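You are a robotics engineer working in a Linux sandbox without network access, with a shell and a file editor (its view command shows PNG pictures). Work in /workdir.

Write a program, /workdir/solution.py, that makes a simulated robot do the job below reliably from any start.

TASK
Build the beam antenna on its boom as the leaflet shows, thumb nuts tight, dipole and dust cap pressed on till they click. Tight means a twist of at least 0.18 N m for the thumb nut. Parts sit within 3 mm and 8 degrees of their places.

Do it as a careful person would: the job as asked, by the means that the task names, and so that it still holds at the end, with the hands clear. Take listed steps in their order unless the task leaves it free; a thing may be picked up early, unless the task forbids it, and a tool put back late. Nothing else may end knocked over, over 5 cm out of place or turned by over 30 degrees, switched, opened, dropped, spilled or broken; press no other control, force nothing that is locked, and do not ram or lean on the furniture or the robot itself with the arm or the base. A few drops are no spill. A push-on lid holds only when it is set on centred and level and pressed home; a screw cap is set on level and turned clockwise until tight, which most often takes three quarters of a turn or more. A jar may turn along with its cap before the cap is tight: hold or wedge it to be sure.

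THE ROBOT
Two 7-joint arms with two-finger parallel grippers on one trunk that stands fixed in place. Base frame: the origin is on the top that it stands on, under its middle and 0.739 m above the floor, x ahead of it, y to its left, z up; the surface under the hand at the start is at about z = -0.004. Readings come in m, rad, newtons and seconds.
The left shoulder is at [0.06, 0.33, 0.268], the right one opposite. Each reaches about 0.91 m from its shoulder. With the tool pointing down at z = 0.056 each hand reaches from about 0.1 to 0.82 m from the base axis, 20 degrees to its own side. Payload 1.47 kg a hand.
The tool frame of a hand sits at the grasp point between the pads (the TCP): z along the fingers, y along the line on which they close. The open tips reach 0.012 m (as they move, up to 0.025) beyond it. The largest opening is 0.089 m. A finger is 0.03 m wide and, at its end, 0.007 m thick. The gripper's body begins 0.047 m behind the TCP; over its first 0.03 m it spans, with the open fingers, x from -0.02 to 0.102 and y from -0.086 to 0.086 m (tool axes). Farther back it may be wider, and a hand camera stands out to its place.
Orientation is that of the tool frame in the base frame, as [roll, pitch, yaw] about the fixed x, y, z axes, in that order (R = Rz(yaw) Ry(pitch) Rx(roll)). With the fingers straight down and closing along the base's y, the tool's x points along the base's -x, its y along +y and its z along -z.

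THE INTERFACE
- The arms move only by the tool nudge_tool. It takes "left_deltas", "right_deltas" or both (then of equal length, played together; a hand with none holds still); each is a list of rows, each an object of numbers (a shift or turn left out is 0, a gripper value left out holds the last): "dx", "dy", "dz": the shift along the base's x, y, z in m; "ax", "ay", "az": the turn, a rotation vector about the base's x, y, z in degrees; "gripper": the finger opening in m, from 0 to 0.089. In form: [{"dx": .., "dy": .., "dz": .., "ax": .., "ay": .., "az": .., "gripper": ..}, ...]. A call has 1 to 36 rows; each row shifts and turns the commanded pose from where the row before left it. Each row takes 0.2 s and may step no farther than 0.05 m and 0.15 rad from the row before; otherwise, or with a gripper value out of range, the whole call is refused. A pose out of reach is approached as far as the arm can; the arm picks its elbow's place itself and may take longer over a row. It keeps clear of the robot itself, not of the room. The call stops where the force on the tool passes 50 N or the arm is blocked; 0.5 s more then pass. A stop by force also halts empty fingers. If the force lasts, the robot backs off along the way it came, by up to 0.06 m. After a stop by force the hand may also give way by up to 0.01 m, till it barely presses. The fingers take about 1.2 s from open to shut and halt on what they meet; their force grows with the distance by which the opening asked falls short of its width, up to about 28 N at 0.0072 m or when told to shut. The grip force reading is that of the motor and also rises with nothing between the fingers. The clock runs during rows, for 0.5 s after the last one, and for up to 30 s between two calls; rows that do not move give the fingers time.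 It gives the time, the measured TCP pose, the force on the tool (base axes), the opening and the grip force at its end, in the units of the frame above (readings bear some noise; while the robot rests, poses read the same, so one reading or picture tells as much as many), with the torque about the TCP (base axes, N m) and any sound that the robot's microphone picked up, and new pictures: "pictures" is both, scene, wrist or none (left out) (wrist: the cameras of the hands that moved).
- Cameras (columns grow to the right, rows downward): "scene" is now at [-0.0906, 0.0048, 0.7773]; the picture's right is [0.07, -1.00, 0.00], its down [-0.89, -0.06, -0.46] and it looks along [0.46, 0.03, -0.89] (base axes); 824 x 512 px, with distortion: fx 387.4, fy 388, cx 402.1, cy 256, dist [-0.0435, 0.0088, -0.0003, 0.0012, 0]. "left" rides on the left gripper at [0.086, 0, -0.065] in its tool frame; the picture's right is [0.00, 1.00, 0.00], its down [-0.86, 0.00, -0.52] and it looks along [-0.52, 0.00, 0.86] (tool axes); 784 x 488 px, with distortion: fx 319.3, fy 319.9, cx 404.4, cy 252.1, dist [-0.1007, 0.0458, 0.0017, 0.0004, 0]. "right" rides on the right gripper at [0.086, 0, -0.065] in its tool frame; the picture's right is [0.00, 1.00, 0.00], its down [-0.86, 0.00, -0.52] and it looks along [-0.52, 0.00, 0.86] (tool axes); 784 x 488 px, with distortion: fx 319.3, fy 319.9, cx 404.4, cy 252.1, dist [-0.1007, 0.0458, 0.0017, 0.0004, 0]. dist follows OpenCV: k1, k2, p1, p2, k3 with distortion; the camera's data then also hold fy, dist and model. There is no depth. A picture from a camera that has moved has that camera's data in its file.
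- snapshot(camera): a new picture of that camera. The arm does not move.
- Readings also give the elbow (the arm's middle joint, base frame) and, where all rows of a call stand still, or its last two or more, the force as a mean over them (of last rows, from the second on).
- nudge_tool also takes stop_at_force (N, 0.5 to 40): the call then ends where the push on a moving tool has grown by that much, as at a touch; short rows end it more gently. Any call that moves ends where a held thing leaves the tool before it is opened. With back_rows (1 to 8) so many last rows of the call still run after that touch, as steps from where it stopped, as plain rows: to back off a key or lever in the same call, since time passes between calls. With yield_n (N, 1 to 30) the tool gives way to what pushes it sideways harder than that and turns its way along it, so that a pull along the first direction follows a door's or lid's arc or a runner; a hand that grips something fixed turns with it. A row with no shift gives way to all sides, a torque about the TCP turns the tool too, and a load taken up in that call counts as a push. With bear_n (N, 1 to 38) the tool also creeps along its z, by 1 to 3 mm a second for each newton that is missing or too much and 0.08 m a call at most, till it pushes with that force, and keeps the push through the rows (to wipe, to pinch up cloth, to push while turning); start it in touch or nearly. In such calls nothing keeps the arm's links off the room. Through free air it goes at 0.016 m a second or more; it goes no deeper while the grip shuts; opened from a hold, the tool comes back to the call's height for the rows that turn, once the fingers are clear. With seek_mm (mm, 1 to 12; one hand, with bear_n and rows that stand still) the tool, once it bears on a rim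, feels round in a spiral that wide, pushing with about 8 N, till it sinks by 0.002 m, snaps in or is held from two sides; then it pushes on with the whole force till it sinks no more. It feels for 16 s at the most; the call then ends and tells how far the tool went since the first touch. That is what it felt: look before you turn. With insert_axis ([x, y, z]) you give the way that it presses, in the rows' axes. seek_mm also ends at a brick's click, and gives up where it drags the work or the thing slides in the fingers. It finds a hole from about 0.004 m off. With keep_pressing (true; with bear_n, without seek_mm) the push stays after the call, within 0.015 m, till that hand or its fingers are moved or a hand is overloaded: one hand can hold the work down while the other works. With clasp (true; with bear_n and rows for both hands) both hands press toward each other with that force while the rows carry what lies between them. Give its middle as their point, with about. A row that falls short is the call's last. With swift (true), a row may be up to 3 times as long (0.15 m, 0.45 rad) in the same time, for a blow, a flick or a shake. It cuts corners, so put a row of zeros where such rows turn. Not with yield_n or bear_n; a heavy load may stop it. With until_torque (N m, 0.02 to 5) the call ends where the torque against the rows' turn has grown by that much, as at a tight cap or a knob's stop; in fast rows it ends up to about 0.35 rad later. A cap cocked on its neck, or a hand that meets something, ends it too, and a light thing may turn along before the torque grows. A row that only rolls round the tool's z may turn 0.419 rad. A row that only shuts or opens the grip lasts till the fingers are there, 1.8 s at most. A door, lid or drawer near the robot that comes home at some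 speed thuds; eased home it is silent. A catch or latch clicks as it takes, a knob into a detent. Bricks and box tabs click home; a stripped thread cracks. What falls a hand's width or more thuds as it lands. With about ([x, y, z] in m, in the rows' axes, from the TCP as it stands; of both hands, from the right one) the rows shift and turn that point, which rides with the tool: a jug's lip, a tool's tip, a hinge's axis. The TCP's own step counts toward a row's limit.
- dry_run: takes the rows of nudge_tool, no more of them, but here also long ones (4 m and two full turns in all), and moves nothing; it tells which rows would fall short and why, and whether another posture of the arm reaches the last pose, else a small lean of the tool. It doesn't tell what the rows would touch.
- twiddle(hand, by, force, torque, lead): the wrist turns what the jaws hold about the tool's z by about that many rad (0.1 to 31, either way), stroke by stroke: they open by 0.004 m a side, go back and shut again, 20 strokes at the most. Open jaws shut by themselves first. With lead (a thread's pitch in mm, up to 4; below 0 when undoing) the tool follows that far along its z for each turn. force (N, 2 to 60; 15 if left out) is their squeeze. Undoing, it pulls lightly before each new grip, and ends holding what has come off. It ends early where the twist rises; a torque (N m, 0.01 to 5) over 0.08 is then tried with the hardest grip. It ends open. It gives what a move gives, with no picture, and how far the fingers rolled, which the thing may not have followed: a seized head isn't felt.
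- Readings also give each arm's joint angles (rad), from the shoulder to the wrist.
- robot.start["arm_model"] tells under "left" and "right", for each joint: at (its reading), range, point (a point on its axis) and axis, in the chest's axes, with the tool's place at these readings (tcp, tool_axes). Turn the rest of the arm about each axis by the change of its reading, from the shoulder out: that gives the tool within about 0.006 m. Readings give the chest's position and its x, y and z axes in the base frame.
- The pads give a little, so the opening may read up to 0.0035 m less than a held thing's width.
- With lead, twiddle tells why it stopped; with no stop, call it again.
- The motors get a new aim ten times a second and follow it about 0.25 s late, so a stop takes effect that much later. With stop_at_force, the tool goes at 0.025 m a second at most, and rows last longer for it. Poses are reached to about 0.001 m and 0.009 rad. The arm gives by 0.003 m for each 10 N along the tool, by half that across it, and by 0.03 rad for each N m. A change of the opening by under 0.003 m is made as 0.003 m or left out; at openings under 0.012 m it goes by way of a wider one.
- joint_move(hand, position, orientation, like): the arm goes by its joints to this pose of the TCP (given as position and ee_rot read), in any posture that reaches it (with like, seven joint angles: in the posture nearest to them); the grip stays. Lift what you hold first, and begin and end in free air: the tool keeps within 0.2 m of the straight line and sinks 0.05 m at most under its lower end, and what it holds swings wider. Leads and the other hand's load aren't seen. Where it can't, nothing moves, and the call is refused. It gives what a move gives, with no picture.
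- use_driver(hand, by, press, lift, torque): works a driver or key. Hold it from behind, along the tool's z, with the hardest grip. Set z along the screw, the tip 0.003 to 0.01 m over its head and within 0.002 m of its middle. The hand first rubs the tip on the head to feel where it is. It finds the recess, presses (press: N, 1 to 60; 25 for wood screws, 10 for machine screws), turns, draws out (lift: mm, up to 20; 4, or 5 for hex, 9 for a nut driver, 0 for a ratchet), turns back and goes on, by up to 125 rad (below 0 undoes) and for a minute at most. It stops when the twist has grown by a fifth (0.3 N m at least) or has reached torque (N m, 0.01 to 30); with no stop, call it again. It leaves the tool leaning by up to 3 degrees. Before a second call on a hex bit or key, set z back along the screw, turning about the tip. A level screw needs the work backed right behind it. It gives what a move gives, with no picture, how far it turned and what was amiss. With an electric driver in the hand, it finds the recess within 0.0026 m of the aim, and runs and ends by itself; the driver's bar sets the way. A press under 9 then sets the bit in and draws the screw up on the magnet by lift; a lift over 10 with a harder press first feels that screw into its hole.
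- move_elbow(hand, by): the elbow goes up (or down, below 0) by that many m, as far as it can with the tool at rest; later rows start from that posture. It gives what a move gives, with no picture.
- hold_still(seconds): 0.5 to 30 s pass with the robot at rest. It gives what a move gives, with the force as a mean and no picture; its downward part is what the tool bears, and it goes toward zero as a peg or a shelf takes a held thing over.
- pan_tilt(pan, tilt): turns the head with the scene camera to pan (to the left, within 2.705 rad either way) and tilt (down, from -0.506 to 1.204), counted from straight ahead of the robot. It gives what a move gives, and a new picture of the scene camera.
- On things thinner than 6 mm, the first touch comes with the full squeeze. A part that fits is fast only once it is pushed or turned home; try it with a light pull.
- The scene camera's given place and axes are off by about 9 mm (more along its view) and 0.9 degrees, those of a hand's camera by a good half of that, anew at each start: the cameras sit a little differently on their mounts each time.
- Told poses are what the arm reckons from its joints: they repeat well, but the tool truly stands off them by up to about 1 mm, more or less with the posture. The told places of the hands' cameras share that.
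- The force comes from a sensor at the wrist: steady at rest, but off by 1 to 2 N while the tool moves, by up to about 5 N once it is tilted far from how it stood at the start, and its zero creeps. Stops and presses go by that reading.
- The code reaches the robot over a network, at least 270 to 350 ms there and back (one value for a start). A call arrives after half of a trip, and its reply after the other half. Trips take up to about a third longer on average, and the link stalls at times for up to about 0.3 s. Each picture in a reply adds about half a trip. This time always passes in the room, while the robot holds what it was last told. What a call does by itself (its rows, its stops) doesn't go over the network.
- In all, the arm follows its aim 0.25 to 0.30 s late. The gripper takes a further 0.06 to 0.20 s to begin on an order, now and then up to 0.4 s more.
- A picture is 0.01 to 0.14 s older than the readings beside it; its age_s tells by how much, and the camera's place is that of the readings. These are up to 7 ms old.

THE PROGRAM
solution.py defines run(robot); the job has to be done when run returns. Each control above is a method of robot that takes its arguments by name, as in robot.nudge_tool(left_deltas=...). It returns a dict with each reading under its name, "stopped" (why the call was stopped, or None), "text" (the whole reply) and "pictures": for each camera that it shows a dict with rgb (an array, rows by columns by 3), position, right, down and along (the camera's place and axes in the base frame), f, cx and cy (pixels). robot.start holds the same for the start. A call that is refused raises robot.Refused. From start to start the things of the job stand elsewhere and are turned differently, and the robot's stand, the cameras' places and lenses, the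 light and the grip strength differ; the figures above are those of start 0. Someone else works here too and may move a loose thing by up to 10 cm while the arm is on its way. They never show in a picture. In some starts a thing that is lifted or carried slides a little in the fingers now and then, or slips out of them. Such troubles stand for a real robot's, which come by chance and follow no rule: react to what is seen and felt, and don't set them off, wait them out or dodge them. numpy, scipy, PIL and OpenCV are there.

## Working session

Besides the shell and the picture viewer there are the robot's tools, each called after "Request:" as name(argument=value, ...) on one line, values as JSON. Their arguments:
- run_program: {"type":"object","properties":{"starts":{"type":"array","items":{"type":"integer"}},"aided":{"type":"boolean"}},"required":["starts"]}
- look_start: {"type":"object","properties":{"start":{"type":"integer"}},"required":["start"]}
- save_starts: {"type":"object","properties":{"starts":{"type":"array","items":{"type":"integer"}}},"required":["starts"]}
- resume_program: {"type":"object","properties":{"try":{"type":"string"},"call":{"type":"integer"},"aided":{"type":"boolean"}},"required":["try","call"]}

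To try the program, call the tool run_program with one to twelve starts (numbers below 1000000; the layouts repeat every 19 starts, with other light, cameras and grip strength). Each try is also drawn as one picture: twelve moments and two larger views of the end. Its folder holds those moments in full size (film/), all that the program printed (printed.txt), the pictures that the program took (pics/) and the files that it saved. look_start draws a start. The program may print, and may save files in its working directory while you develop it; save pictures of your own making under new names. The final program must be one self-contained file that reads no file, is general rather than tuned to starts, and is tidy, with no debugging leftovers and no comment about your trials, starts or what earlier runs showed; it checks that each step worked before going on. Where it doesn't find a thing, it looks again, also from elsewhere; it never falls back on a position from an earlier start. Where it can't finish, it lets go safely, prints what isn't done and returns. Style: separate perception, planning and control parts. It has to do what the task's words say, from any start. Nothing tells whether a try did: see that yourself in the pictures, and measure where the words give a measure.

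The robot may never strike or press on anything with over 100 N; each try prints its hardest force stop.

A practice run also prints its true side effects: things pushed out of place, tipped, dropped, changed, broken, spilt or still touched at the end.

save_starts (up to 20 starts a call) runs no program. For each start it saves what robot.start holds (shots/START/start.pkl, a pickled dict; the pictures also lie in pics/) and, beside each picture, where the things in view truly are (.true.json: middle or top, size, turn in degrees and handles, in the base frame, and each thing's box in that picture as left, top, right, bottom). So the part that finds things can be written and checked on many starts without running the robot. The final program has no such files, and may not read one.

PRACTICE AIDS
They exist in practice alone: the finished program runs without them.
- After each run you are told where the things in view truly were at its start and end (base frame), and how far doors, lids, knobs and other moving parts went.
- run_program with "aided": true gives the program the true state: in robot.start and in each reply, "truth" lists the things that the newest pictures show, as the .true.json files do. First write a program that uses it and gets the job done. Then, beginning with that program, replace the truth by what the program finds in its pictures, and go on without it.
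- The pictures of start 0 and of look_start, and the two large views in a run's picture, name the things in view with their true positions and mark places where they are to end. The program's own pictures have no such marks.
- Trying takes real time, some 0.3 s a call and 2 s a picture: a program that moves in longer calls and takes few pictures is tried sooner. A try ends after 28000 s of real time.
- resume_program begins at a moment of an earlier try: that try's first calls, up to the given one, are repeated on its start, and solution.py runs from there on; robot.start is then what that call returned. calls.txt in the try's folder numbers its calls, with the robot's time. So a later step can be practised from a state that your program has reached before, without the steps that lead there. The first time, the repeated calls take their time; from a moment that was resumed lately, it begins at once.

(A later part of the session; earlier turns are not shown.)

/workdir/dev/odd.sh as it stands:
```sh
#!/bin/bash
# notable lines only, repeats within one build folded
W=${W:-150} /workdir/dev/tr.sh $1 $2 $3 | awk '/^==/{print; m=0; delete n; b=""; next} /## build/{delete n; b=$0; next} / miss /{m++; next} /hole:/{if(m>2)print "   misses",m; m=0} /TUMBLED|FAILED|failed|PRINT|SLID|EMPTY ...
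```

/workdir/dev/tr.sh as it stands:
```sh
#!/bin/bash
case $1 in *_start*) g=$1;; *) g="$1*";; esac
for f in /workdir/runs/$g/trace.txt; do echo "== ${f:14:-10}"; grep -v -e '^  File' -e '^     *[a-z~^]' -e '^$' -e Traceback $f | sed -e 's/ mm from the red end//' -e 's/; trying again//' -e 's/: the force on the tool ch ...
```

Request:
run_program(starts=[212,213,214,215,216,217,218,219,220,221,222,536], aided=true)

```text
start 212: the program ran to its end; ended at 2182 s after 957 calls; force stops 0; side effects: none; picture: runs/045_start212/film.png
truly, at the start (base frame, m): element saddle middle [0.398, -0.296, 0.014], turned 21.0 degrees; red element middle [0.23, 0.397, 0.018], turned -60.0 degrees; element saddle middle [0.304, -0.18, 0.014], turned 142.0 degrees; gold element middle [0.192, 0.463, 0.018], turned -60.0 degrees; element saddle middle [0.375, -0.4, 0.006], turned -33.0 degrees; green element middle [0.248, 0.364, 0.018], turned -60.0 degrees; element saddle middle [0.39, -0.023, 0.006], turned -163.0 degrees; blue element middle [0.211, 0.43, 0.018], turned -60.0 degrees; thumb nut middle [0.475, -0.212, 0.003], turned -26.0 degrees; thumb nut middle [0.4, -0.174, 0.011], turned 72.0 degrees; thumb nut middle [0.356, -0.218, 0.011], turned 176.0 degrees; thumb nut middle [0.265, -0.435, 0.003], turned -94.0 degrees; loop dipole middle [0.375, 0.383, 0.011], turned 32.0 degrees; dust cap middle [0.333, -0.264, 0.011], turned -49.0 degrees; antenna leaflet middle [0.527, 0.075, 0.128], turned -89.0 degrees; antenna boom middle [0.29, 0.058, 0.044], turned -87.0 degrees
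truly, at the end (base frame, m): element saddle middle [0.295, -0.02, 0.069], turned 93.0 degrees; red element middle [0.28, 0.221, 0.079], turned -87.0 degrees; element saddle middle [0.29, 0.066, 0.069], turned 93.0 degrees; gold element middle [0.29, 0.066, 0.079], turned 93.0 degrees; element saddle middle [0.299, -0.104, 0.069], turned 93.0 degrees; green element middle [0.295, -0.02, 0.079], turned -86.0 degrees; element saddle middle [0.28, 0.22, 0.069], turned -87.0 degrees; blue element middle [0.299, -0.105, 0.079], turned -86.0 degrees; thumb nut middle [0.3, -0.104, 0.09], turned 2.0 degrees; thumb nut middle [0.28, 0.22, 0.09], turned 52.0 degrees; thumb nut middle [0.295, -0.019, 0.09], turned -139.0 degrees; thumb nut middle [0.29, 0.066, 0.09], turned -22.0 degrees; loop dipole middle [0.285, 0.145, 0.09], turned 93.0 degrees; dust cap middle [0.285, 0.145, 0.107], turned -49.0 degrees; steward radio middle [0.22, -0.678, 0.074], turned -89.0 degrees; steward radio middle [0.331, -0.671, 0.074], turned -85.0 degrees

start 213: the program ran to its end; ended at 1890 s after 801 calls; force stops 0; side effects: none; picture: runs/045_start213/film.png
truly, at the start (base frame, m): element saddle middle [0.247, -0.347, 0.002], turned 56.0 degrees; red element middle [0.291, 0.347, 0.013], turned -52.0 degrees; element saddle middle [0.579, -0.421, 0.002], turned -136.0 degrees; gold element middle [0.244, 0.406, 0.013], turned -52.0 degrees; element saddle middle [0.492, -0.307, 0.01], turned -161.0 degrees; green element middle [0.314, 0.317, 0.013], turned -52.0 degrees; element saddle middle [0.188, -0.189, 0.002], turned -23.0 degrees; blue element middle [0.267, 0.377, 0.013], turned -52.0 degrees; thumb nut middle [0.216, -0.247, -0.002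], turned -173.0 degrees; thumb nut middle [0.29, -0.442, -0.002], turned 136.0 degrees; thumb nut middle [0.386, -0.213, 0.006], turned -104.0 degrees; thumb nut middle [0.221, -0.03, -0.002], turned 99.0 degrees; loop dipole middle [0.322, 0.235, 0.012], turned -24.0 degrees; dust cap middle [0.443, -0.301, 0.007], turned 82.0 degrees; antenna boom middle [0.375, 0.024, 0.039], turned -81.0 degrees; antenna leaflet middle [0.583, 0.081, 0.124], turned -78.0 degrees
truly, at the end (base frame, m): element saddle middle [0.374, 0.032, 0.065], turned 99.0 degrees; red element middle [0.35, 0.185, 0.075], turned -82.0 degrees; element saddle middle [0.4, -0.136, 0.065], turned -82.0 degrees; gold element middle [0.375, 0.032, 0.075], turned -81.0 degrees; element saddle middle [0.387, -0.052, 0.065], turned -81.0 degrees; green element middle [0.387, -0.052, 0.075], turned -82.0 degrees; element saddle middle [0.35, 0.185, 0.065], turned 98.0 degrees; blue element middle [0.4, -0.136, 0.075], turned -82.0 degrees; thumb nut middle [0.387, -0.052, 0.086], turned -138.0 degrees; thumb nut middle [0.4, -0.136, 0.086], turned 90.0 degrees; thumb nut middle [0.374, 0.032, 0.086], turned -79.0 degrees; thumb nut middle [0.35, 0.185, 0.086], turned 136.0 degrees; loop dipole middle [0.362, 0.111, 0.086], turned -81.0 degrees; dust cap middle [0.362, 0.111, 0.103], turned 171.0 degrees; plan key middle [0.224, 0.54, 0.022], turned -81.0 degrees; pink channel crystal middle [0.276, 0.548, 0.017], turned -81.0 degrees

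start 214: the program ran to its end; ended at 1905 s after 796 calls; force stops 0; side effects: none; picture: runs/045_start214/film.png
truly, at the start (base frame, m): element saddle middle [0.598, -0.318, 0.002], turned 146.0 degrees; red element middle [0.365, 0.316, 0.013], turned -95.0 degrees; element saddle middle [0.453, -0.108, 0.002], turned -47.0 degrees; gold element middle [0.371, 0.391, 0.013], turned -95.0 degrees; element saddle middle [0.396, -0.563, 0.002], turned -16.0 degrees; green element middle [0.362, 0.278, 0.013], turned -95.0 degrees; element saddle middle [0.344, -0.286, 0.01], turned -131.0 degrees; blue element middle [0.368, 0.353, 0.013], turned -95.0 degrees; thumb nut middle [0.488, -0.3, -0.002], turned -178.0 degrees; thumb nut middle [0.272, -0.452, 0.002], turned 34.0 degrees; thumb nut middle [0.259, -0.359, 0.006], turned 36.0 degrees; thumb nut middle [0.435, -0.178, -0.002], turned -121.0 degrees; loop dipole middle [0.384, 0.442, 0.006], turned 81.0 degrees; dust cap middle [0.193, -0.371, 0.006], turned -107.0 degrees; antenna boom middle [0.362, -0.026, 0.039], turned -99.0 degrees; antenna leaflet middle [0.613, -0.062, 0.124], turned -99.0 degrees
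truly, at the end (base frame, m): element saddle middle [0.337, -0.186, 0.065], turned -99.0 degrees; red element middle [0.386, 0.135, 0.075], turned -99.0 degrees; element saddle middle [0.386, 0.135, 0.065], turned -98.0 degrees; gold element middle [0.363, -0.019, 0.075], turned -99.0 degrees; element saddle middle [0.363, -0.018, 0.065], turned 82.0 degrees; green element middle [0.35, -0.103, 0.075], turned -99.0 degrees; element saddle middle [0.35, -0.103, 0.065], turned -98.0 degrees; blue element middle [0.337, -0.187, 0.075], turned -98.0 degrees; thumb nut middle [0.337, -0.187, 0.086], turned -148.0 degrees; thumb nut middle [0.35, -0.103, 0.086], turned -167.0 degrees; thumb nut middle [0.362, -0.019, 0.086], turned 52.0 degrees; thumb nut middle [0.385, 0.134, 0.086], turned -70.0 degrees; loop dipole middle [0.374, 0.06, 0.086], turned -99.0 degrees; dust cap middle [0.374, 0.06, 0.103], turned -127.0 degrees; steward radio middle [0.249, -0.747, 0.069], turned -97.0 degrees; steward radio middle [0.139, -0.731, 0.069], turned -101.0 degrees

start 215: the program ran to its end; ended at 1874 s after 772 calls; force stops 0; side effects: none; picture: runs/045_start215/film.png
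truly, at the start (base frame, m): element saddle middle [0.086, -0.207, 0.003], turned 131.0 degrees; red element middle [0.304, 0.491, 0.015], turned -52.0 degrees; element saddle middle [0.143, 0.088, 0.003], turned -154.0 degrees; gold element middle [0.257, 0.551, 0.015], turned -52.0 degrees; element saddle middle [0.503, -0.207, 0.003], turned -166.0 degrees; green element middle [0.327, 0.461, 0.015], turned -52.0 degrees; element saddle middle [0.262, -0.142, 0.007], turned 98.0 degrees; blue element middle [0.28, 0.521, 0.015], turned -52.0 degrees; thumb nut middle [0.426, 0.124, 0.0], turned -73.0 degrees; thumb nut middle [0.356, -0.24, 0.008], turned -88.0 degrees; thumb nut middle [0.153, -0.056, 0.0], turned 36.0 degrees; thumb nut middle [0.234, -0.393, 0.0], turned -146.0 degrees; loop dipole middle [0.355, 0.424, 0.023], turned -52.0 degrees; dust cap middle [0.375, -0.184, 0.008], turned -157.0 degrees; antenna leaflet middle [0.563, 0.178, 0.125], turned -91.0 degrees; element rest middle [0.309, 0.484, 0.003], turned -52.0 degrees
truly, at the end (base frame, m): element saddle middle [0.318, 0.063, 0.066], turned 90.0 degrees; red element middle [0.313, 0.303, 0.077], turned -89.0 degrees; element saddle middle [0.314, 0.304, 0.066], turned -88.0 degrees; gold element middle [0.317, 0.148, 0.077], turned -89.0 degrees; element saddle middle [0.32, -0.022, 0.066], turned -89.0 degrees; green element middle [0.318, 0.063, 0.077], turned -90.0 degrees; element saddle middle [0.316, 0.148, 0.066], turned 92.0 degrees; blue element middle [0.32, -0.022, 0.077], turned -88.0 degrees; thumb nut middle [0.317, 0.148, 0.088], turned -114.0 degrees; thumb nut middle [0.318, 0.063, 0.088], turned -29.0 degrees; thumb nut middle [0.313, 0.303, 0.088], turned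 111.0 degrees; thumb nut middle [0.32, -0.022, 0.088], turned -173.0 degrees; loop dipole middle [0.315, 0.228, 0.087], turned -89.0 degrees; dust cap middle [0.315, 0.228, 0.104], turned -179.0 degrees; steward radio middle [0.219, -0.591, 0.071], turned -91.0 degrees; steward radio middle [0.33, -0.589, 0.071], turned -87.0 degrees

start 216: the program ran to its end; ended at 2171 s after 916 calls; force stops 0; side effects: none; picture: runs/045_start216/film.png
truly, at the start (base frame, m): element saddle middle [0.112, -0.059, 0.005], turned -101.0 degrees; red element middle [0.481, 0.357, 0.016], turned -117.0 degrees; element saddle middle [0.41, -0.419, 0.013], turned -163.0 degrees; gold element middle [0.515, 0.425, 0.016], turned -117.0 degrees; element saddle middle [0.258, -0.508, 0.005], turned 138.0 degrees; green element middle [0.464, 0.323, 0.016], turned -117.0 degrees; element saddle middle [0.451, -0.08, 0.005], turned 161.0 degrees; blue element middle [0.498, 0.391, 0.016], turned -117.0 degrees; thumb nut middle [0.061, -0.217, 0.001], turned -20.0 degrees; thumb nut middle [0.426, -0.175, 0.001], turned -57.0 degrees; thumb nut middle [0.425, -0.49, 0.001], turned 62.0 degrees; thumb nut middle [0.266, -0.241, 0.009], turned -119.0 degrees; loop dipole middle [0.444, 0.282, 0.025], turned -117.0 degrees; dust cap middle [0.11, -0.262, 0.002], turned -126.0 degrees; antenna boom middle [0.351, 0.008, 0.042], turned -97.0 degrees; antenna leaflet middle [0.603, -0.022, 0.127], turned -97.0 degrees
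truly, at the end (base frame, m): element saddle middle [0.33, -0.153, 0.068], turned -97.0 degrees; red element middle [0.372, 0.169, 0.078], turned -97.0 degrees; element saddle middle [0.341, -0.069, 0.068], turned -98.0 degrees; gold element middle [0.352, 0.016, 0.078], turned -97.0 degrees; element saddle middle [0.352, 0.016, 0.068], turned -97.0 degrees; green element middle [0.341, -0.069, 0.078], turned 82.0 degrees; element saddle middle [0.372, 0.169, 0.068], turned -97.0 degrees; blue element middle [0.33, -0.153, 0.078], turned -97.0 degrees; thumb nut middle [0.352, 0.016, 0.089], turned -154.0 degrees; thumb nut middle [0.372, 0.169, 0.089], turned -69.0 degrees; thumb nut middle [0.33, -0.153, 0.089], turned 140.0 degrees; thumb nut middle [0.341, -0.069, 0.089], turned -82.0 degrees; loop dipole middle [0.363, 0.095, 0.089], turned 82.0 degrees; dust cap middle [0.363, 0.095, 0.106], turned 159.0 degrees; steward radio middle [0.254, -0.715, 0.073], turned -95.0 degrees; steward radio middle [0.145, -0.701, 0.073], turned -99.0 degrees

start 217: the program ran to its end; ended at 3854 s after 2074 calls; force stops 0; side effects: none; picture: runs/045_start217/film.png
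truly, at the start (base frame, m): element saddle middle [0.358, -0.4, 0.009], turned -46.0 degrees; red element middle [0.37, 0.471, 0.02], turned -91.0 degrees; element saddle middle [0.457, -0.24, 0.017], turned -61.0 degrees; gold element middle [0.37, 0.547, 0.02], turned -91.0 degrees; element saddle middle [0.227, 0.008, 0.009], turned 159.0 degrees; green element middle [0.369, 0.433, 0.02], turned -91.0 degrees; element saddle middle [0.449, -0.124, 0.013], turned 163.0 degrees; blue element middle [0.37, 0.509, 0.02], turned -91.0 degrees; thumb nut middle [0.304, -0.268, 0.013], turned -102.0 degrees; thumb nut middle [0.541, -0.288, 0.005], turned 56.0 degrees; thumb nut middle [0.45, -0.452, 0.005], turned -103.0 degrees; thumb nut middle [0.376, -0.192, 0.013], turned -136.0 degrees; loop dipole middle [0.296, 0.371, 0.018], turned 180.0 degrees; dust cap middle [0.139, -0.128, 0.006], turned -127.0 degrees; parts board middle [0.379, -0.238, 0.002], turned -85.0 degrees; antenna boom middle [0.34, 0.079, 0.046], turned -87.0 degrees
truly, at the end (base frame, m): element saddle middle [0.344, 0.002, 0.072], turned 92.0 degrees; red element middle [0.334, 0.242, 0.082], turned -88.0 degrees; element saddle middle [0.347, -0.083, 0.072], turned -87.0 degrees; gold element middle [0.341, 0.088, 0.082], turned 93.0 degrees; element saddle middle [0.333, 0.242, 0.072], turned -88.0 degrees; green element middle [0.345, 0.002, 0.082], turned -87.0 degrees; element saddle middle [0.34, 0.087, 0.072], turned -88.0 degrees; blue element middle [0.348, -0.083, 0.082], turned 93.0 degrees; thumb nut middle [0.333, 0.242, 0.093], turned -114.0 degrees; thumb nut middle [0.348, -0.083, 0.093], turned 58.0 degrees; thumb nut middle [0.34, 0.087, 0.093], turned 12.0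 degrees; thumb nut middle [0.344, 0.002, 0.093], turned -98.0 degrees; loop dipole middle [0.337, 0.167, 0.093], turned -88.0 degrees; dust cap middle [0.337, 0.167, 0.11], turned -158.0 degrees; steward radio middle [0.26, -0.655, 0.077], turned -89.0 degrees; steward radio middle [0.151, -0.659, 0.077], turned -84.0 degrees

start 218: the program ran to its end; ended at 1818 s after 775 calls; force stops 0; side effects: none; picture: runs/045_start218/film.png
truly, at the start (base frame, m): element saddle middle [0.385, -0.336, 0.012], turned -63.0 degrees; red element middle [0.324, 0.329, 0.015], turned -64.0 degrees; element saddle middle [0.489, -0.224, 0.004], turned -33.0 degrees; gold element middle [0.291, 0.397, 0.015], turned -64.0 degrees; element saddle middle [0.424, -0.429, 0.007], turned 130.0 degrees; green element middle [0.341, 0.295, 0.015], turned -64.0 degrees; element saddle middle [0.438, -0.335, 0.012], turned 143.0 degrees; blue element middle [0.307, 0.363, 0.015], turned -64.0 degrees; thumb nut middle [0.151, -0.15, 0.0], turned -45.0 degrees; thumb nut middle [0.606, -0.266, 0.0], turned -108.0 degrees; thumb nut middle [0.423, -0.546, 0.0], turned -13.0 degrees; thumb nut middle [0.372, -0.493, 0.0], turned -39.0 degrees; loop dipole middle [0.198, 0.104, 0.008], turned 14.0 degrees; dust cap middle [0.456, -0.149, 0.0], turned 152.0 degrees; parts board middle [0.356, -0.332, -0.003], turned -83.0 degrees; antenna leaflet middle [0.575, 0.035, 0.125], turned -85.0 degrees
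truly, at the end (base frame, m): element saddle middle [0.359, -0.173, 0.067], turned -84.0 degrees; red element middle [0.326, 0.149, 0.077], turned -84.0 degrees; element saddle middle [0.342, -0.004, 0.067], turned 96.0 degrees; gold element middle [0.342, -0.004, 0.077], turned -84.0 degrees; element saddle middle [0.351, -0.089, 0.067], turned -84.0 degrees; green element middle [0.351, -0.089, 0.077], turned -84.0 degrees; element saddle middle [0.326, 0.149, 0.067], turned -84.0 degrees; blue element middle [0.359, -0.173, 0.077], turned -83.0 degrees; thumb nut middle [0.326, 0.15, 0.088], turned 20.0 degrees; thumb nut middle [0.359, -0.174, 0.088], turned -146.0 degrees; thumb nut middle [0.35, -0.089, 0.088], turned 89.0 degrees; thumb nut middle [0.342, -0.004, 0.088], turned 95.0 degrees; loop dipole middle [0.334, 0.075, 0.087], turned -84.0 degrees; dust cap middle [0.334, 0.075, 0.105], turned 138.0 degrees; plan key middle [0.216, 0.51, 0.024], turned -84.0 degrees; white link plug middle [0.21, 0.57, 0.016], turned -84.0 degrees

start 219: the program ran to its end; ended at 2196 s after 940 calls; force stops 0; side effects: none; picture: runs/045_start219/film.png
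truly, at the start (base frame, m): element saddle middle [0.4, -0.111, 0.003], turned -161.0 degrees; red element middle [0.164, 0.17, 0.014], turned -63.0 degrees; element saddle middle [0.5, -0.512, 0.007], turned 84.0 degrees; gold element middle [0.13, 0.237, 0.014], turned -63.0 degrees; element saddle middle [0.572, -0.375, 0.003], turned 53.0 degrees; green element middle [0.182, 0.136, 0.014], turned -63.0 degrees; element saddle middle [0.386, -0.445, 0.011], turned -101.0 degrees; blue element middle [0.147, 0.203, 0.014], turned -63.0 degrees; thumb nut middle [0.218, -0.276, -0.001], turned 87.0 degrees; thumb nut middle [0.315, -0.453, 0.007], turned 64.0 degrees; loop dipole middle [0.202, 0.095, 0.023], turned -63.0 degrees; dust cap middle [0.43, -0.284, 0.0], turned 35.0 degrees; antenna leaflet middle [0.555, -0.123, 0.125], turned -86.0 degrees; antenna boom middle [0.315, -0.169, 0.04], turned -84.0 degrees; parts board middle [0.382, -0.478, -0.004], turned -83.0 degrees; element rest middle [0.168, 0.162, 0.002], turned -63.0 degrees
truly, at the end (base frame, m): element saddle middle [0.298, -0.007, 0.066], turned -84.0 degrees; red element middle [0.297, -0.007, 0.076], turned -84.0 degrees; element saddle middle [0.323, -0.245, 0.066], turned -84.0 degrees; gold element middle [0.314, -0.161, 0.076], turned -84.0 degrees; element saddle middle [0.332, -0.33, 0.066], turned 96.0 degrees; green element middle [0.323, -0.245, 0.076], turned -84.0 degrees; element saddle middle [0.314, -0.161, 0.066], turned -84.0 degrees; blue element middle [0.332, -0.33, 0.076], turned -84.0 degrees; thumb nut middle [0.298, -0.007, 0.087], turned 142.0 degrees; thumb nut middle [0.323, -0.245, 0.087], turned 118.0 degrees; thumb nut middle [0.314, -0.161,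 0.087], turned 66.0 degrees; thumb nut middle [0.332, -0.33, 0.087], turned 167.0 degrees; loop dipole middle [0.306, -0.081, 0.087], turned -84.0 degrees; dust cap middle [0.306, -0.081, 0.104], turned 92.0 degrees; teal channel crystal middle [0.221, 0.538, 0.018], turned -84.0 degrees; blade fuse middle [0.274, 0.544, 0.016], turned -84.0 degrees

start 220: the program ran to its end; ended at 1769 s after 744 calls; force stops 0; side effects: none; picture: runs/045_start220/film.png
truly, at the start (base frame, m): element saddle middle [0.268, -0.238, 0.004], turned 2.0 degrees; red element middle [0.394, 0.289, 0.015], turned -61.0 degrees; element saddle middle [0.36, -0.589, 0.004], turned 37.0 degrees; gold element middle [0.356, 0.355, 0.015], turned -61.0 degrees; element saddle middle [0.213, -0.467, 0.004], turned -67.0 degrees; green element middle [0.412, 0.256, 0.015], turned -61.0 degrees; element saddle middle [0.191, -0.365, 0.004], turned 170.0 degrees; blue element middle [0.375, 0.322, 0.015], turned -61.0 degrees; thumb nut middle [0.468, -0.532, 0.0], turned -25.0 degrees; thumb nut middle [0.152, -0.173, 0.0], turned 156.0 degrees; thumb nut middle [0.456, -0.311, 0.008], turned 133.0 degrees; thumb nut middle [0.537, -0.362, 0.0], turned -32.0 degrees; loop dipole middle [0.435, 0.216, 0.024], turned -61.0 degrees; dust cap middle [0.266, -0.556, 0.001], turned -153.0 degrees; element rest middle [0.398, 0.281, 0.003], turned -61.0 degrees; antenna leaflet middle [0.611, -0.059, 0.126], turned -88.0 degrees
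truly, at the end (base frame, m): element saddle middle [0.357, -0.065, 0.067], turned 92.0 degrees; red element middle [0.351, 0.09, 0.077], turned -87.0 degrees; element saddle middle [0.364, -0.234, 0.067], turned 93.0 degrees; gold element middle [0.357, -0.065, 0.077], turned -88.0 degrees; element saddle middle [0.36, -0.15, 0.067], turned -88.0 degrees; green element middle [0.361, -0.149, 0.077], turned -88.0 degrees; element saddle middle [0.351, 0.09, 0.067], turned -88.0 degrees; blue element middle [0.364, -0.234, 0.077], turned -88.0 degrees; thumb nut middle [0.36, -0.15, 0.088], turned -31.0 degrees; thumb nut middle [0.351, 0.09, 0.088], turned -171.0 degrees; thumb nut middle [0.357, -0.065, 0.088], turned 179.0 degrees; thumb nut middle [0.364, -0.235, 0.088], turned -49.0 degrees; loop dipole middle [0.354, 0.015, 0.088], turned -88.0 degrees; dust cap middle [0.354, 0.015, 0.105], turned -119.0 degrees; orange link plug middle [0.261, 0.577, 0.016], turned -88.0 degrees; white link plug middle [0.264, 0.517, 0.016], turned -88.0 degrees

start 221: the program ran to its end; ended at 1808 s after 745 calls; force stops 0; side effects: none; picture: runs/045_start221/film.png
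truly, at the start (base frame, m): element saddle middle [0.257, -0.188, 0.009], turned -48.0 degrees; red element middle [0.291, 0.397, 0.021], turned -58.0 degrees; element saddle middle [0.64, -0.147, 0.009], turned 30.0 degrees; gold element middle [0.251, 0.462, 0.021], turned -58.0 degrees; element saddle middle [0.24, -0.048, 0.009], turned -7.0 degrees; green element middle [0.311, 0.365, 0.021], turned -58.0 degrees; element saddle middle [0.358, -0.487, 0.009], turned -32.0 degrees; blue element middle [0.271, 0.429, 0.021], turned -58.0 degrees; thumb nut middle [0.306, -0.348, 0.006], turned -175.0 degrees; thumb nut middle [0.238, -0.131, 0.006], turned 62.0 degrees; thumb nut middle [0.493, -0.068, 0.006], turned -101.0 degrees; thumb nut middle [0.454, -0.408, 0.006], turned 38.0 degrees; loop dipole middle [0.335, 0.325, 0.029], turned -58.0 degrees; dust cap middle [0.475, -0.451, 0.006], turned 16.0 degrees; parts board middle [0.428, -0.299, 0.003], turned -85.0 degrees; antenna boom middle [0.377, 0.03, 0.047], turned -85.0 degrees
truly, at the end (base frame, m): element saddle middle [0.376, 0.038, 0.072], turned -85.0 degrees; red element middle [0.362, 0.192, 0.082], turned -84.0 degrees; element saddle middle [0.384, -0.046, 0.072], turned 95.0 degrees; gold element middle [0.377, 0.038, 0.082], turned -85.0 degrees; element saddle middle [0.362, 0.193, 0.072], turned -85.0 degrees; green element middle [0.384, -0.046, 0.082], turned -85.0 degrees; element saddle middle [0.391, -0.131, 0.072], turned 95.0 degrees; blue element middle [0.391, -0.131, 0.082], turned -85.0 degrees; thumb nut middle [0.384, -0.046, 0.093], turned 128.0 degrees; thumb nut middle [0.362, 0.193, 0.093], turned 98.0 degrees; thumb nut middle [0.376, 0.038, 0.093], turned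 -86.0 degrees; thumb nut middle [0.391, -0.131, 0.093], turned 100.0 degrees; loop dipole middle [0.369, 0.118, 0.093], turned -85.0 degrees; dust cap middle [0.369, 0.118, 0.11], turned 124.0 degrees; plan key middle [0.258, 0.554, 0.03], turned -85.0 degrees; steward radio middle [0.223, -0.716, 0.077], turned -82.0 degrees

start 222: the program ran to its end; ended at 1817 s after 773 calls; force stops 0; side effects: none; picture: runs/045_start222/film.png
truly, at the start (base frame, m): element saddle middle [0.547, -0.252, 0.003], turned -168.0 degrees; red element middle [0.445, 0.477, 0.014], turned -98.0 degrees; element saddle middle [0.199, -0.214, 0.003], turned -161.0 degrees; gold element middle [0.455, 0.552, 0.014], turned -98.0 degrees; element saddle middle [0.218, 0.062, 0.003], turned -15.0 degrees; green element middle [0.44, 0.439, 0.014], turned -98.0 degrees; element saddle middle [0.291, -0.365, 0.003], turned -5.0 degrees; blue element middle [0.45, 0.515, 0.014], turned -98.0 degrees; thumb nut middle [0.422, 0.112, -0.001], turned 4.0 degrees; thumb nut middle [0.36, -0.393, -0.001], turned -175.0 degrees; thumb nut middle [0.504, -0.17, -0.001], turned -88.0 degrees; thumb nut middle [0.608, -0.301, -0.001], turned -156.0 degrees; loop dipole middle [0.434, 0.394, 0.023], turned -98.0 degrees; dust cap middle [0.195, -0.162, 0.0], turned 171.0 degrees; antenna leaflet middle [0.551, 0.125, 0.125], turned -87.0 degrees; antenna boom middle [0.324, 0.12, 0.04], turned -87.0 degrees
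truly, at the end (base frame, m): element saddle middle [0.332, -0.043, 0.066], turned -87.0 degrees; red element middle [0.317, 0.283, 0.076], turned 92.0 degrees; element saddle middle [0.324, 0.127, 0.066], turned -87.0 degrees; gold element middle [0.324, 0.128, 0.076], turned 93.0 degrees; element saddle middle [0.316, 0.282, 0.066], turned -88.0 degrees; green element middle [0.327, 0.043, 0.076], turned 92.0 degrees; element saddle middle [0.328, 0.043, 0.066], turned 93.0 degrees; blue element middle [0.332, -0.043, 0.076], turned 92.0 degrees; thumb nut middle [0.317, 0.282, 0.087], turned -24.0 degrees; thumb nut middle [0.327, 0.042, 0.087], turned -65.0 degrees; thumb nut middle [0.324, 0.127, 0.087], turned -57.0 degrees; thumb nut middle [0.331, -0.043, 0.087], turned -105.0 degrees; loop dipole middle [0.32, 0.207, 0.087], turned -87.0 degrees; dust cap middle [0.32, 0.207, 0.104], turned -145.0 degrees; steward radio middle [0.245, -0.615, 0.071], turned -89.0 degrees; steward radio middle [0.355, -0.609, 0.071], turned -85.0 degrees

start 536: the program ran to its end; ended at 2100 s after 898 calls; force stops 0; side effects: none; picture: runs/045_start536/film.png
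truly, at the start (base frame, m): element saddle middle [0.247, -0.347, 0.01], turned 56.0 degrees; red element middle [0.291, 0.347, 0.022], turned -52.0 degrees; element saddle middle [0.579, -0.42, 0.01], turned -136.0 degrees; gold element middle [0.244, 0.406, 0.022], turned -52.0 degrees; element saddle middle [0.492, -0.307, 0.018], turned -161.0 degrees; green element middle [0.314, 0.317, 0.022], turned -52.0 degrees; element saddle middle [0.188, -0.189, 0.01], turned -23.0 degrees; blue element middle [0.267, 0.377, 0.022], turned -52.0 degrees; thumb nut middle [0.216, -0.247, 0.007], turned -173.0 degrees; thumb nut middle [0.29, -0.442, 0.007], turned 136.0 degrees; thumb nut middle [0.386, -0.213, 0.015], turned -104.0 degrees; thumb nut middle [0.221, -0.03, 0.007], turned 99.0 degrees; loop dipole middle [0.322, 0.235, 0.021], turned -24.0 degrees; dust cap middle [0.443, -0.301, 0.015], turned 82.0 degrees; antenna leaflet middle [0.583, 0.081, 0.132], turned -77.0 degrees; antenna boom middle [0.375, 0.024, 0.048], turned -81.0 degrees
truly, at the end (base frame, m): element saddle middle [0.374, 0.031, 0.073], turned 99.0 degrees; red element middle [0.351, 0.184, 0.084], turned -81.0 degrees; element saddle middle [0.4, -0.136, 0.073], turned -82.0 degrees; gold element middle [0.374, 0.031, 0.084], turned -81.0 degrees; element saddle middle [0.387, -0.053, 0.073], turned -81.0 degrees; green element middle [0.387, -0.053, 0.084], turned -81.0 degrees; element saddle middle [0.35, 0.184, 0.073], turned 99.0 degrees; blue element middle [0.401, -0.137, 0.084], turned -82.0 degrees; thumb nut middle [0.387, -0.052, 0.095], turned 146.0 degrees; thumb nut middle [0.4, -0.136, 0.095], turned 91.0 degrees; thumb nut middle [0.374, 0.032, 0.095], turned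 -105.0 degrees; thumb nut middle [0.35, 0.185, 0.095], turned 34.0 degrees; loop dipole middle [0.362, 0.111, 0.094], turned -81.0 degrees; dust cap middle [0.362, 0.111, 0.111], turned 132.0 degrees; plan key middle [0.224, 0.54, 0.031], turned -81.0 degrees; pink channel crystal middle [0.276, 0.548, 0.026], turned -81.0 degrees
```

```bash
cd /workdir; dev/odd.sh 045 | cut -c1-170 | head -150; tail -qn1 runs/045_*/printed.txt | cut -c1-50 | sort | uniq -c
```

```text
== 045_start212
238 382 ## build red element 31
258 417 inspect SLID [-2. -3.4 0. ] sup 0.84 open 12.2 err [0.1 0. 0.6] yaw -60.0 tilt 0
258 417 ## put_down left
285 466 inspect SLID [ 0.1 -1.7 0.5] sup 0.84 open 12.2 err [0. 1. 0.7] yaw 3.0 tilt 1
307 504 ## build gold element 186
326 538 inspect SLID [-0.7 -1.2 0.3] sup 0.82 open 12.2 err [0.2 0.3 0. ] yaw -60.0 tilt 0
326 538 ## put_down left
380 648 ## build green element 271
402 687 inspect SLID [-1.2 -2.1 0.3] sup 0.75 open 12.2 err [ 0.1 -0.3 0.1] yaw -60.0 tilt 0
402 687 ## put_down left
449 765 ## build blue element 356
470 800 inspect SLID [-1. -1.6 0. ] sup 0.79 open 12.2 err [-0.2 0.4 0.7] yaw -61.0 tilt 1
470 800 ## put_down left
759 1868 ## build dipole 106
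767 1883 identify dipole [374.8 383.3 12.3 | -95.4 -90.0 37.4] 0.70 err [-0.2 0.3 1.3] yaw 32.0 tilt 90
779 1909 ## pass_on left
862 2036 ## build dust cap 106
921 2127 ## press_home right dust cap 106 mm fr
957 2181 PRINT The antenna is built.
957 2181 END cpu 108
== 045_start213
222 358 ## build red element 31
241 390 inspect SLID [ 0. -1.4 0.3] sup 0.80 open 12.1 err [-0.3 -0.6 0.5] yaw -52.0 tilt 0
260 418 ## build gold element 186
280 454 ## put_down left
304 499 inspect SLID [-0. -1.9 0.4] sup 0.85 open 12.1 err [ 0.1 -1.2 1.2] yaw -36.0 tilt 0
325 531 ## build green element 271
348 569 inspect SLID [-0. -1. 0.2] sup 0.84 open 12.1 err [ 0.2 -0.5 0.9] yaw -52.0 tilt 0
369 601 ## build blue element 356
388 633 inspect SLID [-0.3 -1.2 0.3] sup 0.74 open 12.1 err [ 0.3 -0.2 0.6] yaw -51.0 tilt 0
388 633 ## put_down left
673 1681 ## build dipole 106
681 1694 identify dipole [322.2 234.1 11.9 | 107.1 90.0 16.3] 0.68 err [ 0.2 -0.9 -0.1] yaw -24.0 tilt 90
694 1722 ## pass_on left
748 1808 ## build dust cap 106
801 1890 PRINT The antenna is built.
801 1890 END cpu 77
== 045_start214
182 301 ## build saddle 356
201 340 EMPTY saddle [396.7 468.0 0.2 | -0.0 -0.0 171.2]
227 387 inspect SLID [-0.1 -0.6 -3.4] sup 0.78 open 24.1 err [-0.6 0.1 -0.3] yaw -99.0 tilt 0
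244 412 ## build red element 31
263 447 inspect SLID [-0.1 -1.2 0.1] sup 0.89 open 12.0 err [-1.1 -0.4 0.3] yaw -95.0 tilt 1
285 480 ## build gold element 186
302 510 > {'stop_at_force': 8} z71.1 F [0.1, -0.3, 0.2] stopped in row 8 (left hand): the held thing left the tool
308 518 PRINT the gold element slipped out of the fingers
327 550 inspect SLID [ 0.1 -1. 0.1] sup 0.89 open 12.0 err [-1.1 -0.6 -0.4] yaw -95.0 tilt 0
348 581 ## build green element 271
368 616 inspect SLID [ 0.1 -1.1 0.1] sup 0.89 open 12.0 err [-0.4 -0.6 -0.2] yaw -95.0 tilt 0
377 630 inspect SLID [0. 1.5 0.1] sup 0.80 open 12.0 err [-1.2 -0.5 -0.4] yaw -99.0 tilt 0
393 654 ## build blue element 356
419 698 inspect SLID [ 0.1 1.5 -0. ] sup 0.79 open 12.0 err [-0.8 -0.5 -0.8] yaw -99.0 tilt 0
497 962 ## build thumb nut 186
524 1009 inspect SLID [ 1.2 2.1 -0.2] sup 0.68 open 25.2 err [ 0.3 0.3 -0.9] yaw 66.0 tilt 2
556 1213 ## build thumb nut 271
563 1225 identify thumb nut [271.1 -451.6 0.7 | 39.3 1.8 -4.2] 0.54 err [ 0.1 0.4 -1.3] yaw 34.0 tilt 42
566 1230 identify thumb nut [270.9 -451.8 1.0 | 41.1 1.5 -2.2] 0.73 err [-0.1 0.2 -1. ] yaw 34.0 tilt 42
676 1703 ## build dipole 106
684 1717 identify dipole [383.0 441.9 6.2 | 39.5 90.0 -57.2] 0.72 err [-1. -0.1 0.2] yaw 81.0 tilt 90
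696 1741 ## pass_on left
751 1829 ## build dust cap 106
796 1905 PRINT The antenna is built.
796 1905 END cpu 81
== 045_start215
244 440 ## build red element 31
265 478 inspect SLID [ 0. -1.2 0.2] sup 0.83 open 12.0 err [ 0.5 -0.1 1. ] yaw -52.0 tilt 0
715 1782 ## build dust cap 106
772 1874 PRINT The antenna is built.
772 1874 END cpu 95
== 045_start216
 57 100 ## build saddle 31
 88 154 inspect SLID [0.7 0.6 8.9] sup 0.49 open 29.9 err [-0.2 -0. -1.1] yaw 160.0 tilt 1
 89 157 > joint_move {} z147.1 F [-1.9, 1.1, 0.9] stopped (right hand): the held thing left the tool
 93 162 PRINT the right arm stopped: stopped (right hand): the held thing left the tool
 95 164 ## near_seat right saddle 31 mm from 
114 197 identify saddle [491.7 35.7 7.3 | 7.8 90.0 132.7] 0.56 err [ 0.7 -0.3 1.3] yaw 126.0 tilt 90
118 204 identify saddle [491.5 35.6 8.1 | 16.3 90.0 139.8] 0.73 err [ 0.5 -0.4 2.1] yaw 126.0 tilt 90
134 234 ## put_down left
149 267 EMPTY saddle [417.4 110.4 4.0 | 0.0 0.0 0.0]
438 734 ## build blue element 356
457 767 inspect SLID [ 0.1 -1.1 0.2] sup 0.83 open 11.9 err [0.8 0.5 1.2] yaw -117.0 tilt 0
542 1053 ## build thumb nut 186
568 1130 > {'stop_at_force': 4} z23.4 F [-0.1, -0.1, 0.2] stopped in row 11 (left hand) TOUCH
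572 1136 PRINT the hand met something beside the thumb nut
826 2012 ## build dust cap 106
849 2057 inspect SLID [-1. 0.6 -0. ] sup 0.58 open 20.9 err [ 0.3 0.1 -0.8] yaw -126.0 tilt 0
849 2057 ## put_down right
916 2170 PRINT The antenna is built.
916 2170 END cpu 129
== 045_start217
100 166 ## build saddle 186
308 482 PRINT the saddle 186 does not find its mate
497 763 PRINT the saddle 186 does not find its mate
497 763 ## put_down right
847 1298 ## put_down right
   misses 80
894 1381 ## build saddle 271
920 1424 BOOM not seen
921 1426 ## find_boom_again right
930 1440 PRINT the boom has been moved
   misses 11
1092 1683 ## build red element 31
1113 1719 inspect SLID [ 0.1 -1.6 0.3] sup 0.85 open 12.0 err [-0. -0.2 -0.8] yaw -90.0 tilt 0
1113 1719 ## put_down left
1146 1781 BOOM not seen
1147 1783 ## find_boom_again left
1156 1797 PRINT the boom has been moved
1175 1824 ## build gold element 186
1194 1857 inspect SLID [ 0.1 -1.8 0.2] sup 0.81 open 12.0 err [ 0. -0.8 -1.5] yaw -90.0 tilt 1
1215 1888 ## build green element 271
1234 1922 inspect SLID [ 0.1 -1.2 0.1] sup 0.87 open 12.0 err [-0.2 0.5 -1.4] yaw -90.0 tilt 0
1254 1952 ## build blue element 356
1273 1986 inspect SLID [ 0. -1.7 0.2] sup 0.83 open 12.0 err [-0.8 -0.3 -0.8] yaw -90.0 tilt 0
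1295 2020 ## build thumb nut 31
1322 2068 BOOM not seen
1323 2070 ## find_boom_again right
1332 2084 PRINT the boom has been moved
1542 3024 ## build dipole 106
1550 3038 identify dipole [295.3 371.7 17.4 | 83.2 83.2 -13.9] 0.73 err [-0.7 0.7 -0.6] yaw 180.0 tilt 91
1562 3062 ## pass_on left
1640 3184 ## build dust cap 106
1820 3461 PRINT the dust cap 106 does not find its mate
1969 3683 PRINT the dust cap 106 does not find its mate
1969 3683 ## put_down left
2004 3746 BOOM not seen
2005 3748 ## find_boom_again left
2014 3764 PRINT the boom has been moved
   misses 40
2044 3809 ## press_home left dust cap 106 mm fr
2074 3854 PRINT The antenna is built.
2074 3854 END cpu 99
== 045_start218
612 1560 ## build dipole 106
620 1575 identify dipole [198.4 102.7 8.6 | 143.1 90.0 -22.5] 0.70 err [ 0.4 -1.3 0.6] yaw 14.0 tilt 90
632 1598 ## pass_on left
709 1716 ## build dust cap 106
775 1818 PRINT The antenna is built.
775 1818 END cpu 67
== 045_start219
227 379 ## build red element 31
247 414 ## put_down left
271 461 inspect SLID [ 0.1 -1.5 0.3] sup 0.84 open 12.0 err [ 0.1 -0.2 0.4] yaw -39.0 tilt 0
292 492 ## build gold element 186
313 529 ## put_down left
336 574 > {'stop_at_force': 8} z45.5 F [0.2, -0.6, 0.2] stopped in row 5 (left hand): the held thing left the tool
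342 584 PRINT the gold element slipped out of the fingers
383 646 ## build green element 271
412 699 inspect SLID [ 0.1 -1. 0.1] sup 0.86 open 12.0 err [-0.8 -0.4 0.7] yaw -63.0 tilt 0
433 730 ## build blue element 356
     12                                                   
```

```bash
cd /workdir; grep -v " miss " runs/045_start217/trace.txt | cut -c1-190 | grep -v "take \|twiddle" | head -70; grep " miss " runs/045_start217/trace.txt | head -22
```

```text
 16   25 calibrate [-0.5 0.3 5.0 | 0.1 0.1 -0.3] [340.3 80.0 -3.2 | 0.0 0.1 -86.9] 0.83
 45   76 calibrate [1.7 -5.4 15.8 | 0.3 0.1 0.4] [341.0 85.5 -1.3 | 0.0 0.0 -87.7] 0.66
 57   97 ## build saddle 31 mm from the red end
 65  112 identify saddle [226.7 9.0 7.4 | -0.0 0.0 159.6] 0.71 err [-0.3  1.  -1.6] yaw 159.0 tilt 0
 78  133 inspect [-0.  -0.6  0. ] sup 0.66 open 24.0 err [-0.3  0.7 -0.8] yaw 159.0 tilt 0
 85  143 inspect [-0.   0.9  0. ] sup 0.74 open 24.0 err [-0.   0.4 -1.5] yaw -87.0 tilt 0
 92  154 hole: part [ 0.   1.2 20.3] seen [-0.   1.3 -0. ] cam [0. 1. 0.] F [-0.1 -0.  -0. ]
100  166 on_seat -1.5 err [-1.6  0.7 -2.8] yaw -88.0 tilt 0
100  166 ## build saddle 186 mm from the red end
107  178 identify saddle [450.2 -124.6 12.5 | -18.3 0.9 -17.6] 0.57 err [ 1.2 -0.6 -0.5] yaw 163.0 tilt 18
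110  184 identify saddle [449.8 -124.4 12.5 | -19.1 0.3 -17.2] 0.57 err [ 0.8 -0.4 -0.5] yaw 163.0 tilt 18
122  204 inspect [-0. -0. -0.] sup 0.69 open 24.0 err [ 1.1 -0.8  0.7] yaw 163.0 tilt 18
127  211 inspect [ 0.1  0.1 -0. ] sup 0.75 open 24.0 err [ 0.8 -0.1 -0.2] yaw -87.0 tilt 1
308  482 PRINT the saddle 186 mm from the red end does not find its mate; trying again
312  485 inspect [-0.1 -0.1 -0. ] sup 0.73 open 24.0 err [0.6 0.4 0.4] yaw -87.0 tilt 1
497  763 PRINT the saddle 186 mm from the red end does not find its mate; trying again
497  763 ## put_down  right
500  773    > nudge_tool {'stop_at_force': 3} z32.4 F [-0.4, -0.5, 0.8] stopped in row 13 (right hand): the force on the tool changed by as much as was asked; the commanded pose now lies on 
510  788 identify saddle [166.2 -31.1 8.7 | -0.0 -0.0 -133.3] 0.67 err [ 0.2  0.9 -0.3] yaw -132.0 tilt 0
523  809 inspect [ 0.  -0.6 -0.1] sup 0.65 open 30.0 err [0.3 1.1 0.6] yaw -133.0 tilt 0
528  817 inspect [ 0.1  0.7 -0.1] sup 0.66 open 30.0 err [ 0.8 -0.6  0. ] yaw 92.0 tilt 0
695 1070 PRINT the saddle 186 mm from the red end does not find its mate; trying again
700 1075 inspect [ 0.  -1.  -0.1] sup 0.73 open 30.0 err [ 0.7 -0.3  1.4] yaw 93.0 tilt 1
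847 1298 PRINT the saddle 186 mm from the red end does not find its mate; trying again
847 1298 ## put_down  right
850 1309    > nudge_tool {'stop_at_force': 3} z32.2 F [-0.1, 0.1, 0.3] stopped in row 12 (right hand): the force on the tool changed by as much as was asked; the commanded pose now lies on t
861 1329 identify saddle [160.7 89.1 7.5 | -0.0 0.0 -176.8] 0.83 err [-0.3  1.1 -1.5] yaw 3.0 tilt 0
873 1349 inspect [-0.1 -0.   0. ] sup 0.77 open 24.0 err [ 0.5  0.4 -0.8] yaw 3.0 tilt 0
878 1357 inspect [-0.1 -0.1  0. ] sup 0.79 open 24.0 err [ 0.   0.6 -1.6] yaw -87.0 tilt 0
886 1369 hole: part [ 0.6 -0.5 20.4] seen [ 0.2 -0.2 -0. ] cam [-0.  1. -0.] F [ 0.  -0.1  0.3]
894 1381 on_seat 0.2 err [-0.1  0.9 -1.3] yaw -87.0 tilt 0
894 1381 ## build saddle 271 mm from the red end
902 1394 identify saddle [358.5 -399.9 8.7 | 0.0 -0.0 134.2] 0.80 err [ 0.5  0.1 -0.3] yaw -46.0 tilt 0
914 1415 inspect [-0.   0.5  0. ] sup 0.77 open 24.0 err [0.2 0.3 0.1] yaw -46.0 tilt 0
920 1424 inspect [-0.2 -0.2  0. ] sup 0.72 open 24.0 err [ 0.4 -0.3 -0. ] yaw 92.0 tilt 0
920 1424 BOOM not seen
921 1426 ## find_boom_again  right
930 1440 PRINT the boom has been moved; trying again
935 1447 inspect [-0.1 -0.1  0. ] sup 0.73 open 24.0 err [ 0.9 -0.2 -0.1] yaw 92.0 tilt 0
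1042 1606 hole: part [ 0.8  0.1 21.1] seen [-0.3  0.2 -0. ] cam [-0. -1.  0.] F [0.  0.1 0.4]
1050 1618 on_seat -0.0 err [0.3 1.  0.3] yaw 92.0 tilt 0
1050 1618 ## build saddle 356 mm from the red end
1057 1630 identify saddle [457.8 -240.3 16.8 | 0.0 0.0 -60.5] 0.71 err [ 0.8 -0.3 -0.2] yaw -61.0 tilt 0
1071 1652 inspect [-0. -0.  0.] sup 0.78 open 24.0 err [ 1.  -0.2 -0.3] yaw -61.0 tilt 0
1076 1659 inspect [0.1 0.1 0. ] sup 0.77 open 24.0 err [ 0.8 -0.1  0.3] yaw -88.0 tilt 0
1083 1670 hole: part [ 0.4  0.5 19.7] seen [ 0.4  0.8 -0. ] cam [-0.  1. -0.] F [ 0.2 -0.4  0.3]
1092 1683 on_seat -0.9 err [-0.3  1.  -0.6] yaw -87.0 tilt 0
1092 1683 ## build red element 31 mm from the red end
1100 1697 identify red element [369.2 471.8 19.1 | -0.0 -0.0 -89.9] 0.96 err [-0.8  0.8 -0.9] yaw -91.0 tilt 0
1113 1719 inspect SLID [ 0.1 -1.6  0.3] sup 0.85 open 12.0 err [-0.  -0.2 -0.8] yaw -90.0 tilt 0
1113 1719 ## put_down  left
1116 1730    > nudge_tool {'stop_at_force': 3} z21.8 F [-0.1, 0.8, 1.1] stopped in row 15 (left hand): the force on the tool changed by as much as was asked; the commanded pose now lies on t
1126 1748 identify red element [547.8 425.2 0.0 | 0.0 -0.0 -178.0] 0.95 err [-0.2  0.2 -2. ] yaw -178.0 tilt 0
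1139 1771 inspect [ 0.1 -0.7  0.3] sup 0.78 open 12.0 err [ 0.2  0.7 -1.1] yaw -178.0 tilt 0
1146 1781 inspect [ 0.1 -0.   0. ] sup 0.81 open 12.0 err [ 0.3  0.6 -0.9] yaw 92.0 tilt 0
1146 1781 BOOM not seen
1147 1783 ## find_boom_again  left
1156 1797 PRINT the boom has been moved; trying again
1160 1802 inspect [0.1 0.  0.1] sup 0.84 open 12.0 err [-0.5  0.5 -0.7] yaw -88.0 tilt 0
1167 1813 hole: part [0.1 0.6 9.4] seen [ 0.1  0.9 -0. ] cam [ 0.  1. -0.] F [ 0.  -0.2 -0.1]
1175 1824 on_seat -1.5 err [-1.2  0.9 -2.5] yaw -88.0 tilt 0
1175 1824 ## build gold element 186 mm from the red end
1182 1836 identify gold element [370.1 547.4 18.6 | 0.0 -0.0 -89.9] 0.97 err [ 0.1  0.4 -1.4] yaw -91.0 tilt 0
1194 1857 inspect SLID [ 0.1 -1.8  0.2] sup 0.81 open 12.0 err [ 0.  -0.8 -1.5] yaw -90.0 tilt 1
1200 1867 inspect [0.1 0.  0.1] sup 0.81 open 12.0 err [-0.2  1.  -1.1] yaw 93.0 tilt 1
1207 1878 hole: part [-0.1  0.   9.5] seen [ 0.2 -0.5 -0. ] cam [0. 1. 0.] F [0.  0.2 0.1]
1215 1888 on_seat -0.5 err [-0.8  1.1 -1.7] yaw 93.0 tilt 0
1215 1888 ## build green element 271 mm from the red end
1222 1900 identify green element [368.8 433.3 17.4 | -0.0 0.0 -89.9] 0.95 err [-0.2  0.3 -2.6] yaw -91.0 tilt 0
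1234 1922 inspect SLID [ 0.1 -1.2  0.1] sup 0.87 open 12.0 err [-0.2  0.5 -1.4] yaw -90.0 tilt 0
135  223    miss [0. 0.] [0.1 0.2] [-0.  -0.3  3.7]
144  237    miss [-1.  0.] [-0.7  0.9] [0.4 0.2 6.3]
151  247    miss [1. 0.] [0.6 0.8] [0.2 0.1 3.5]
160  260    miss [ 0. -1.] [ 0.1 -0.1] [ 1.1 -0.2  6.3]
169  273    miss [-1. -1.] [-0.9 -0.4] [ 0.  -0.2  5.6]
178  287    miss [2. 0.] [1.6 0.7] [-0.5  0.6  6.7]
187  300    miss [ 1. -1.] [ 1.  -0.5] [ 0.7 -0.6  6.6]
196  313    miss [-2.  0.] [-1.9  0.8] [0.8 0.6 6.2]
205  326    miss [-2. -1.] [-2.  -0.3] [-0.1 -0.2  6.7]
214  340    miss [ 0. -2.] [-0.1 -1.3] [-0.  -0.2  5.9]
223  353    miss [ 2. -1.] [2. 0.] [-0.1  0.8  5.1]
232  367    miss [0. 2.] [0.1 2.4] [-0.  -0.1  5.5]
241  380    miss [ 3. -1.] [ 3.  -0.8] [1.5 0.5 6.2]
250  394    miss [3. 1.] [3.1 2. ] [ 0.2 -0.2  5.5]
259  407    miss [ 1. -2.] [ 0.7 -1.3] [ 0.  -0.2  5.8]
268  420    miss [-2. -2.] [-2.  -1.2] [ 0.1 -0.2  6. ]
277  434    miss [-3.  0.] [-2.8  0.9] [ 0.  -0.4  5.4]
286  447    miss [ 2. -2.] [ 2.4 -1.2] [ 0.  -0.4  5.4]
295  460    miss [-1. -2.] [-1.5 -1.4] [ 0.  -0.5  6.6]
304  474    miss [-1.  2.] [-0.8  2.2] [-0.2 -0.5  6.5]
322  501    miss [0. 0.] [0.4 0.5] [1.  0.8 5.8]
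331  514    miss [-1.  0.] [-0.4  0.5] [0.5 0.6 6.2]
```

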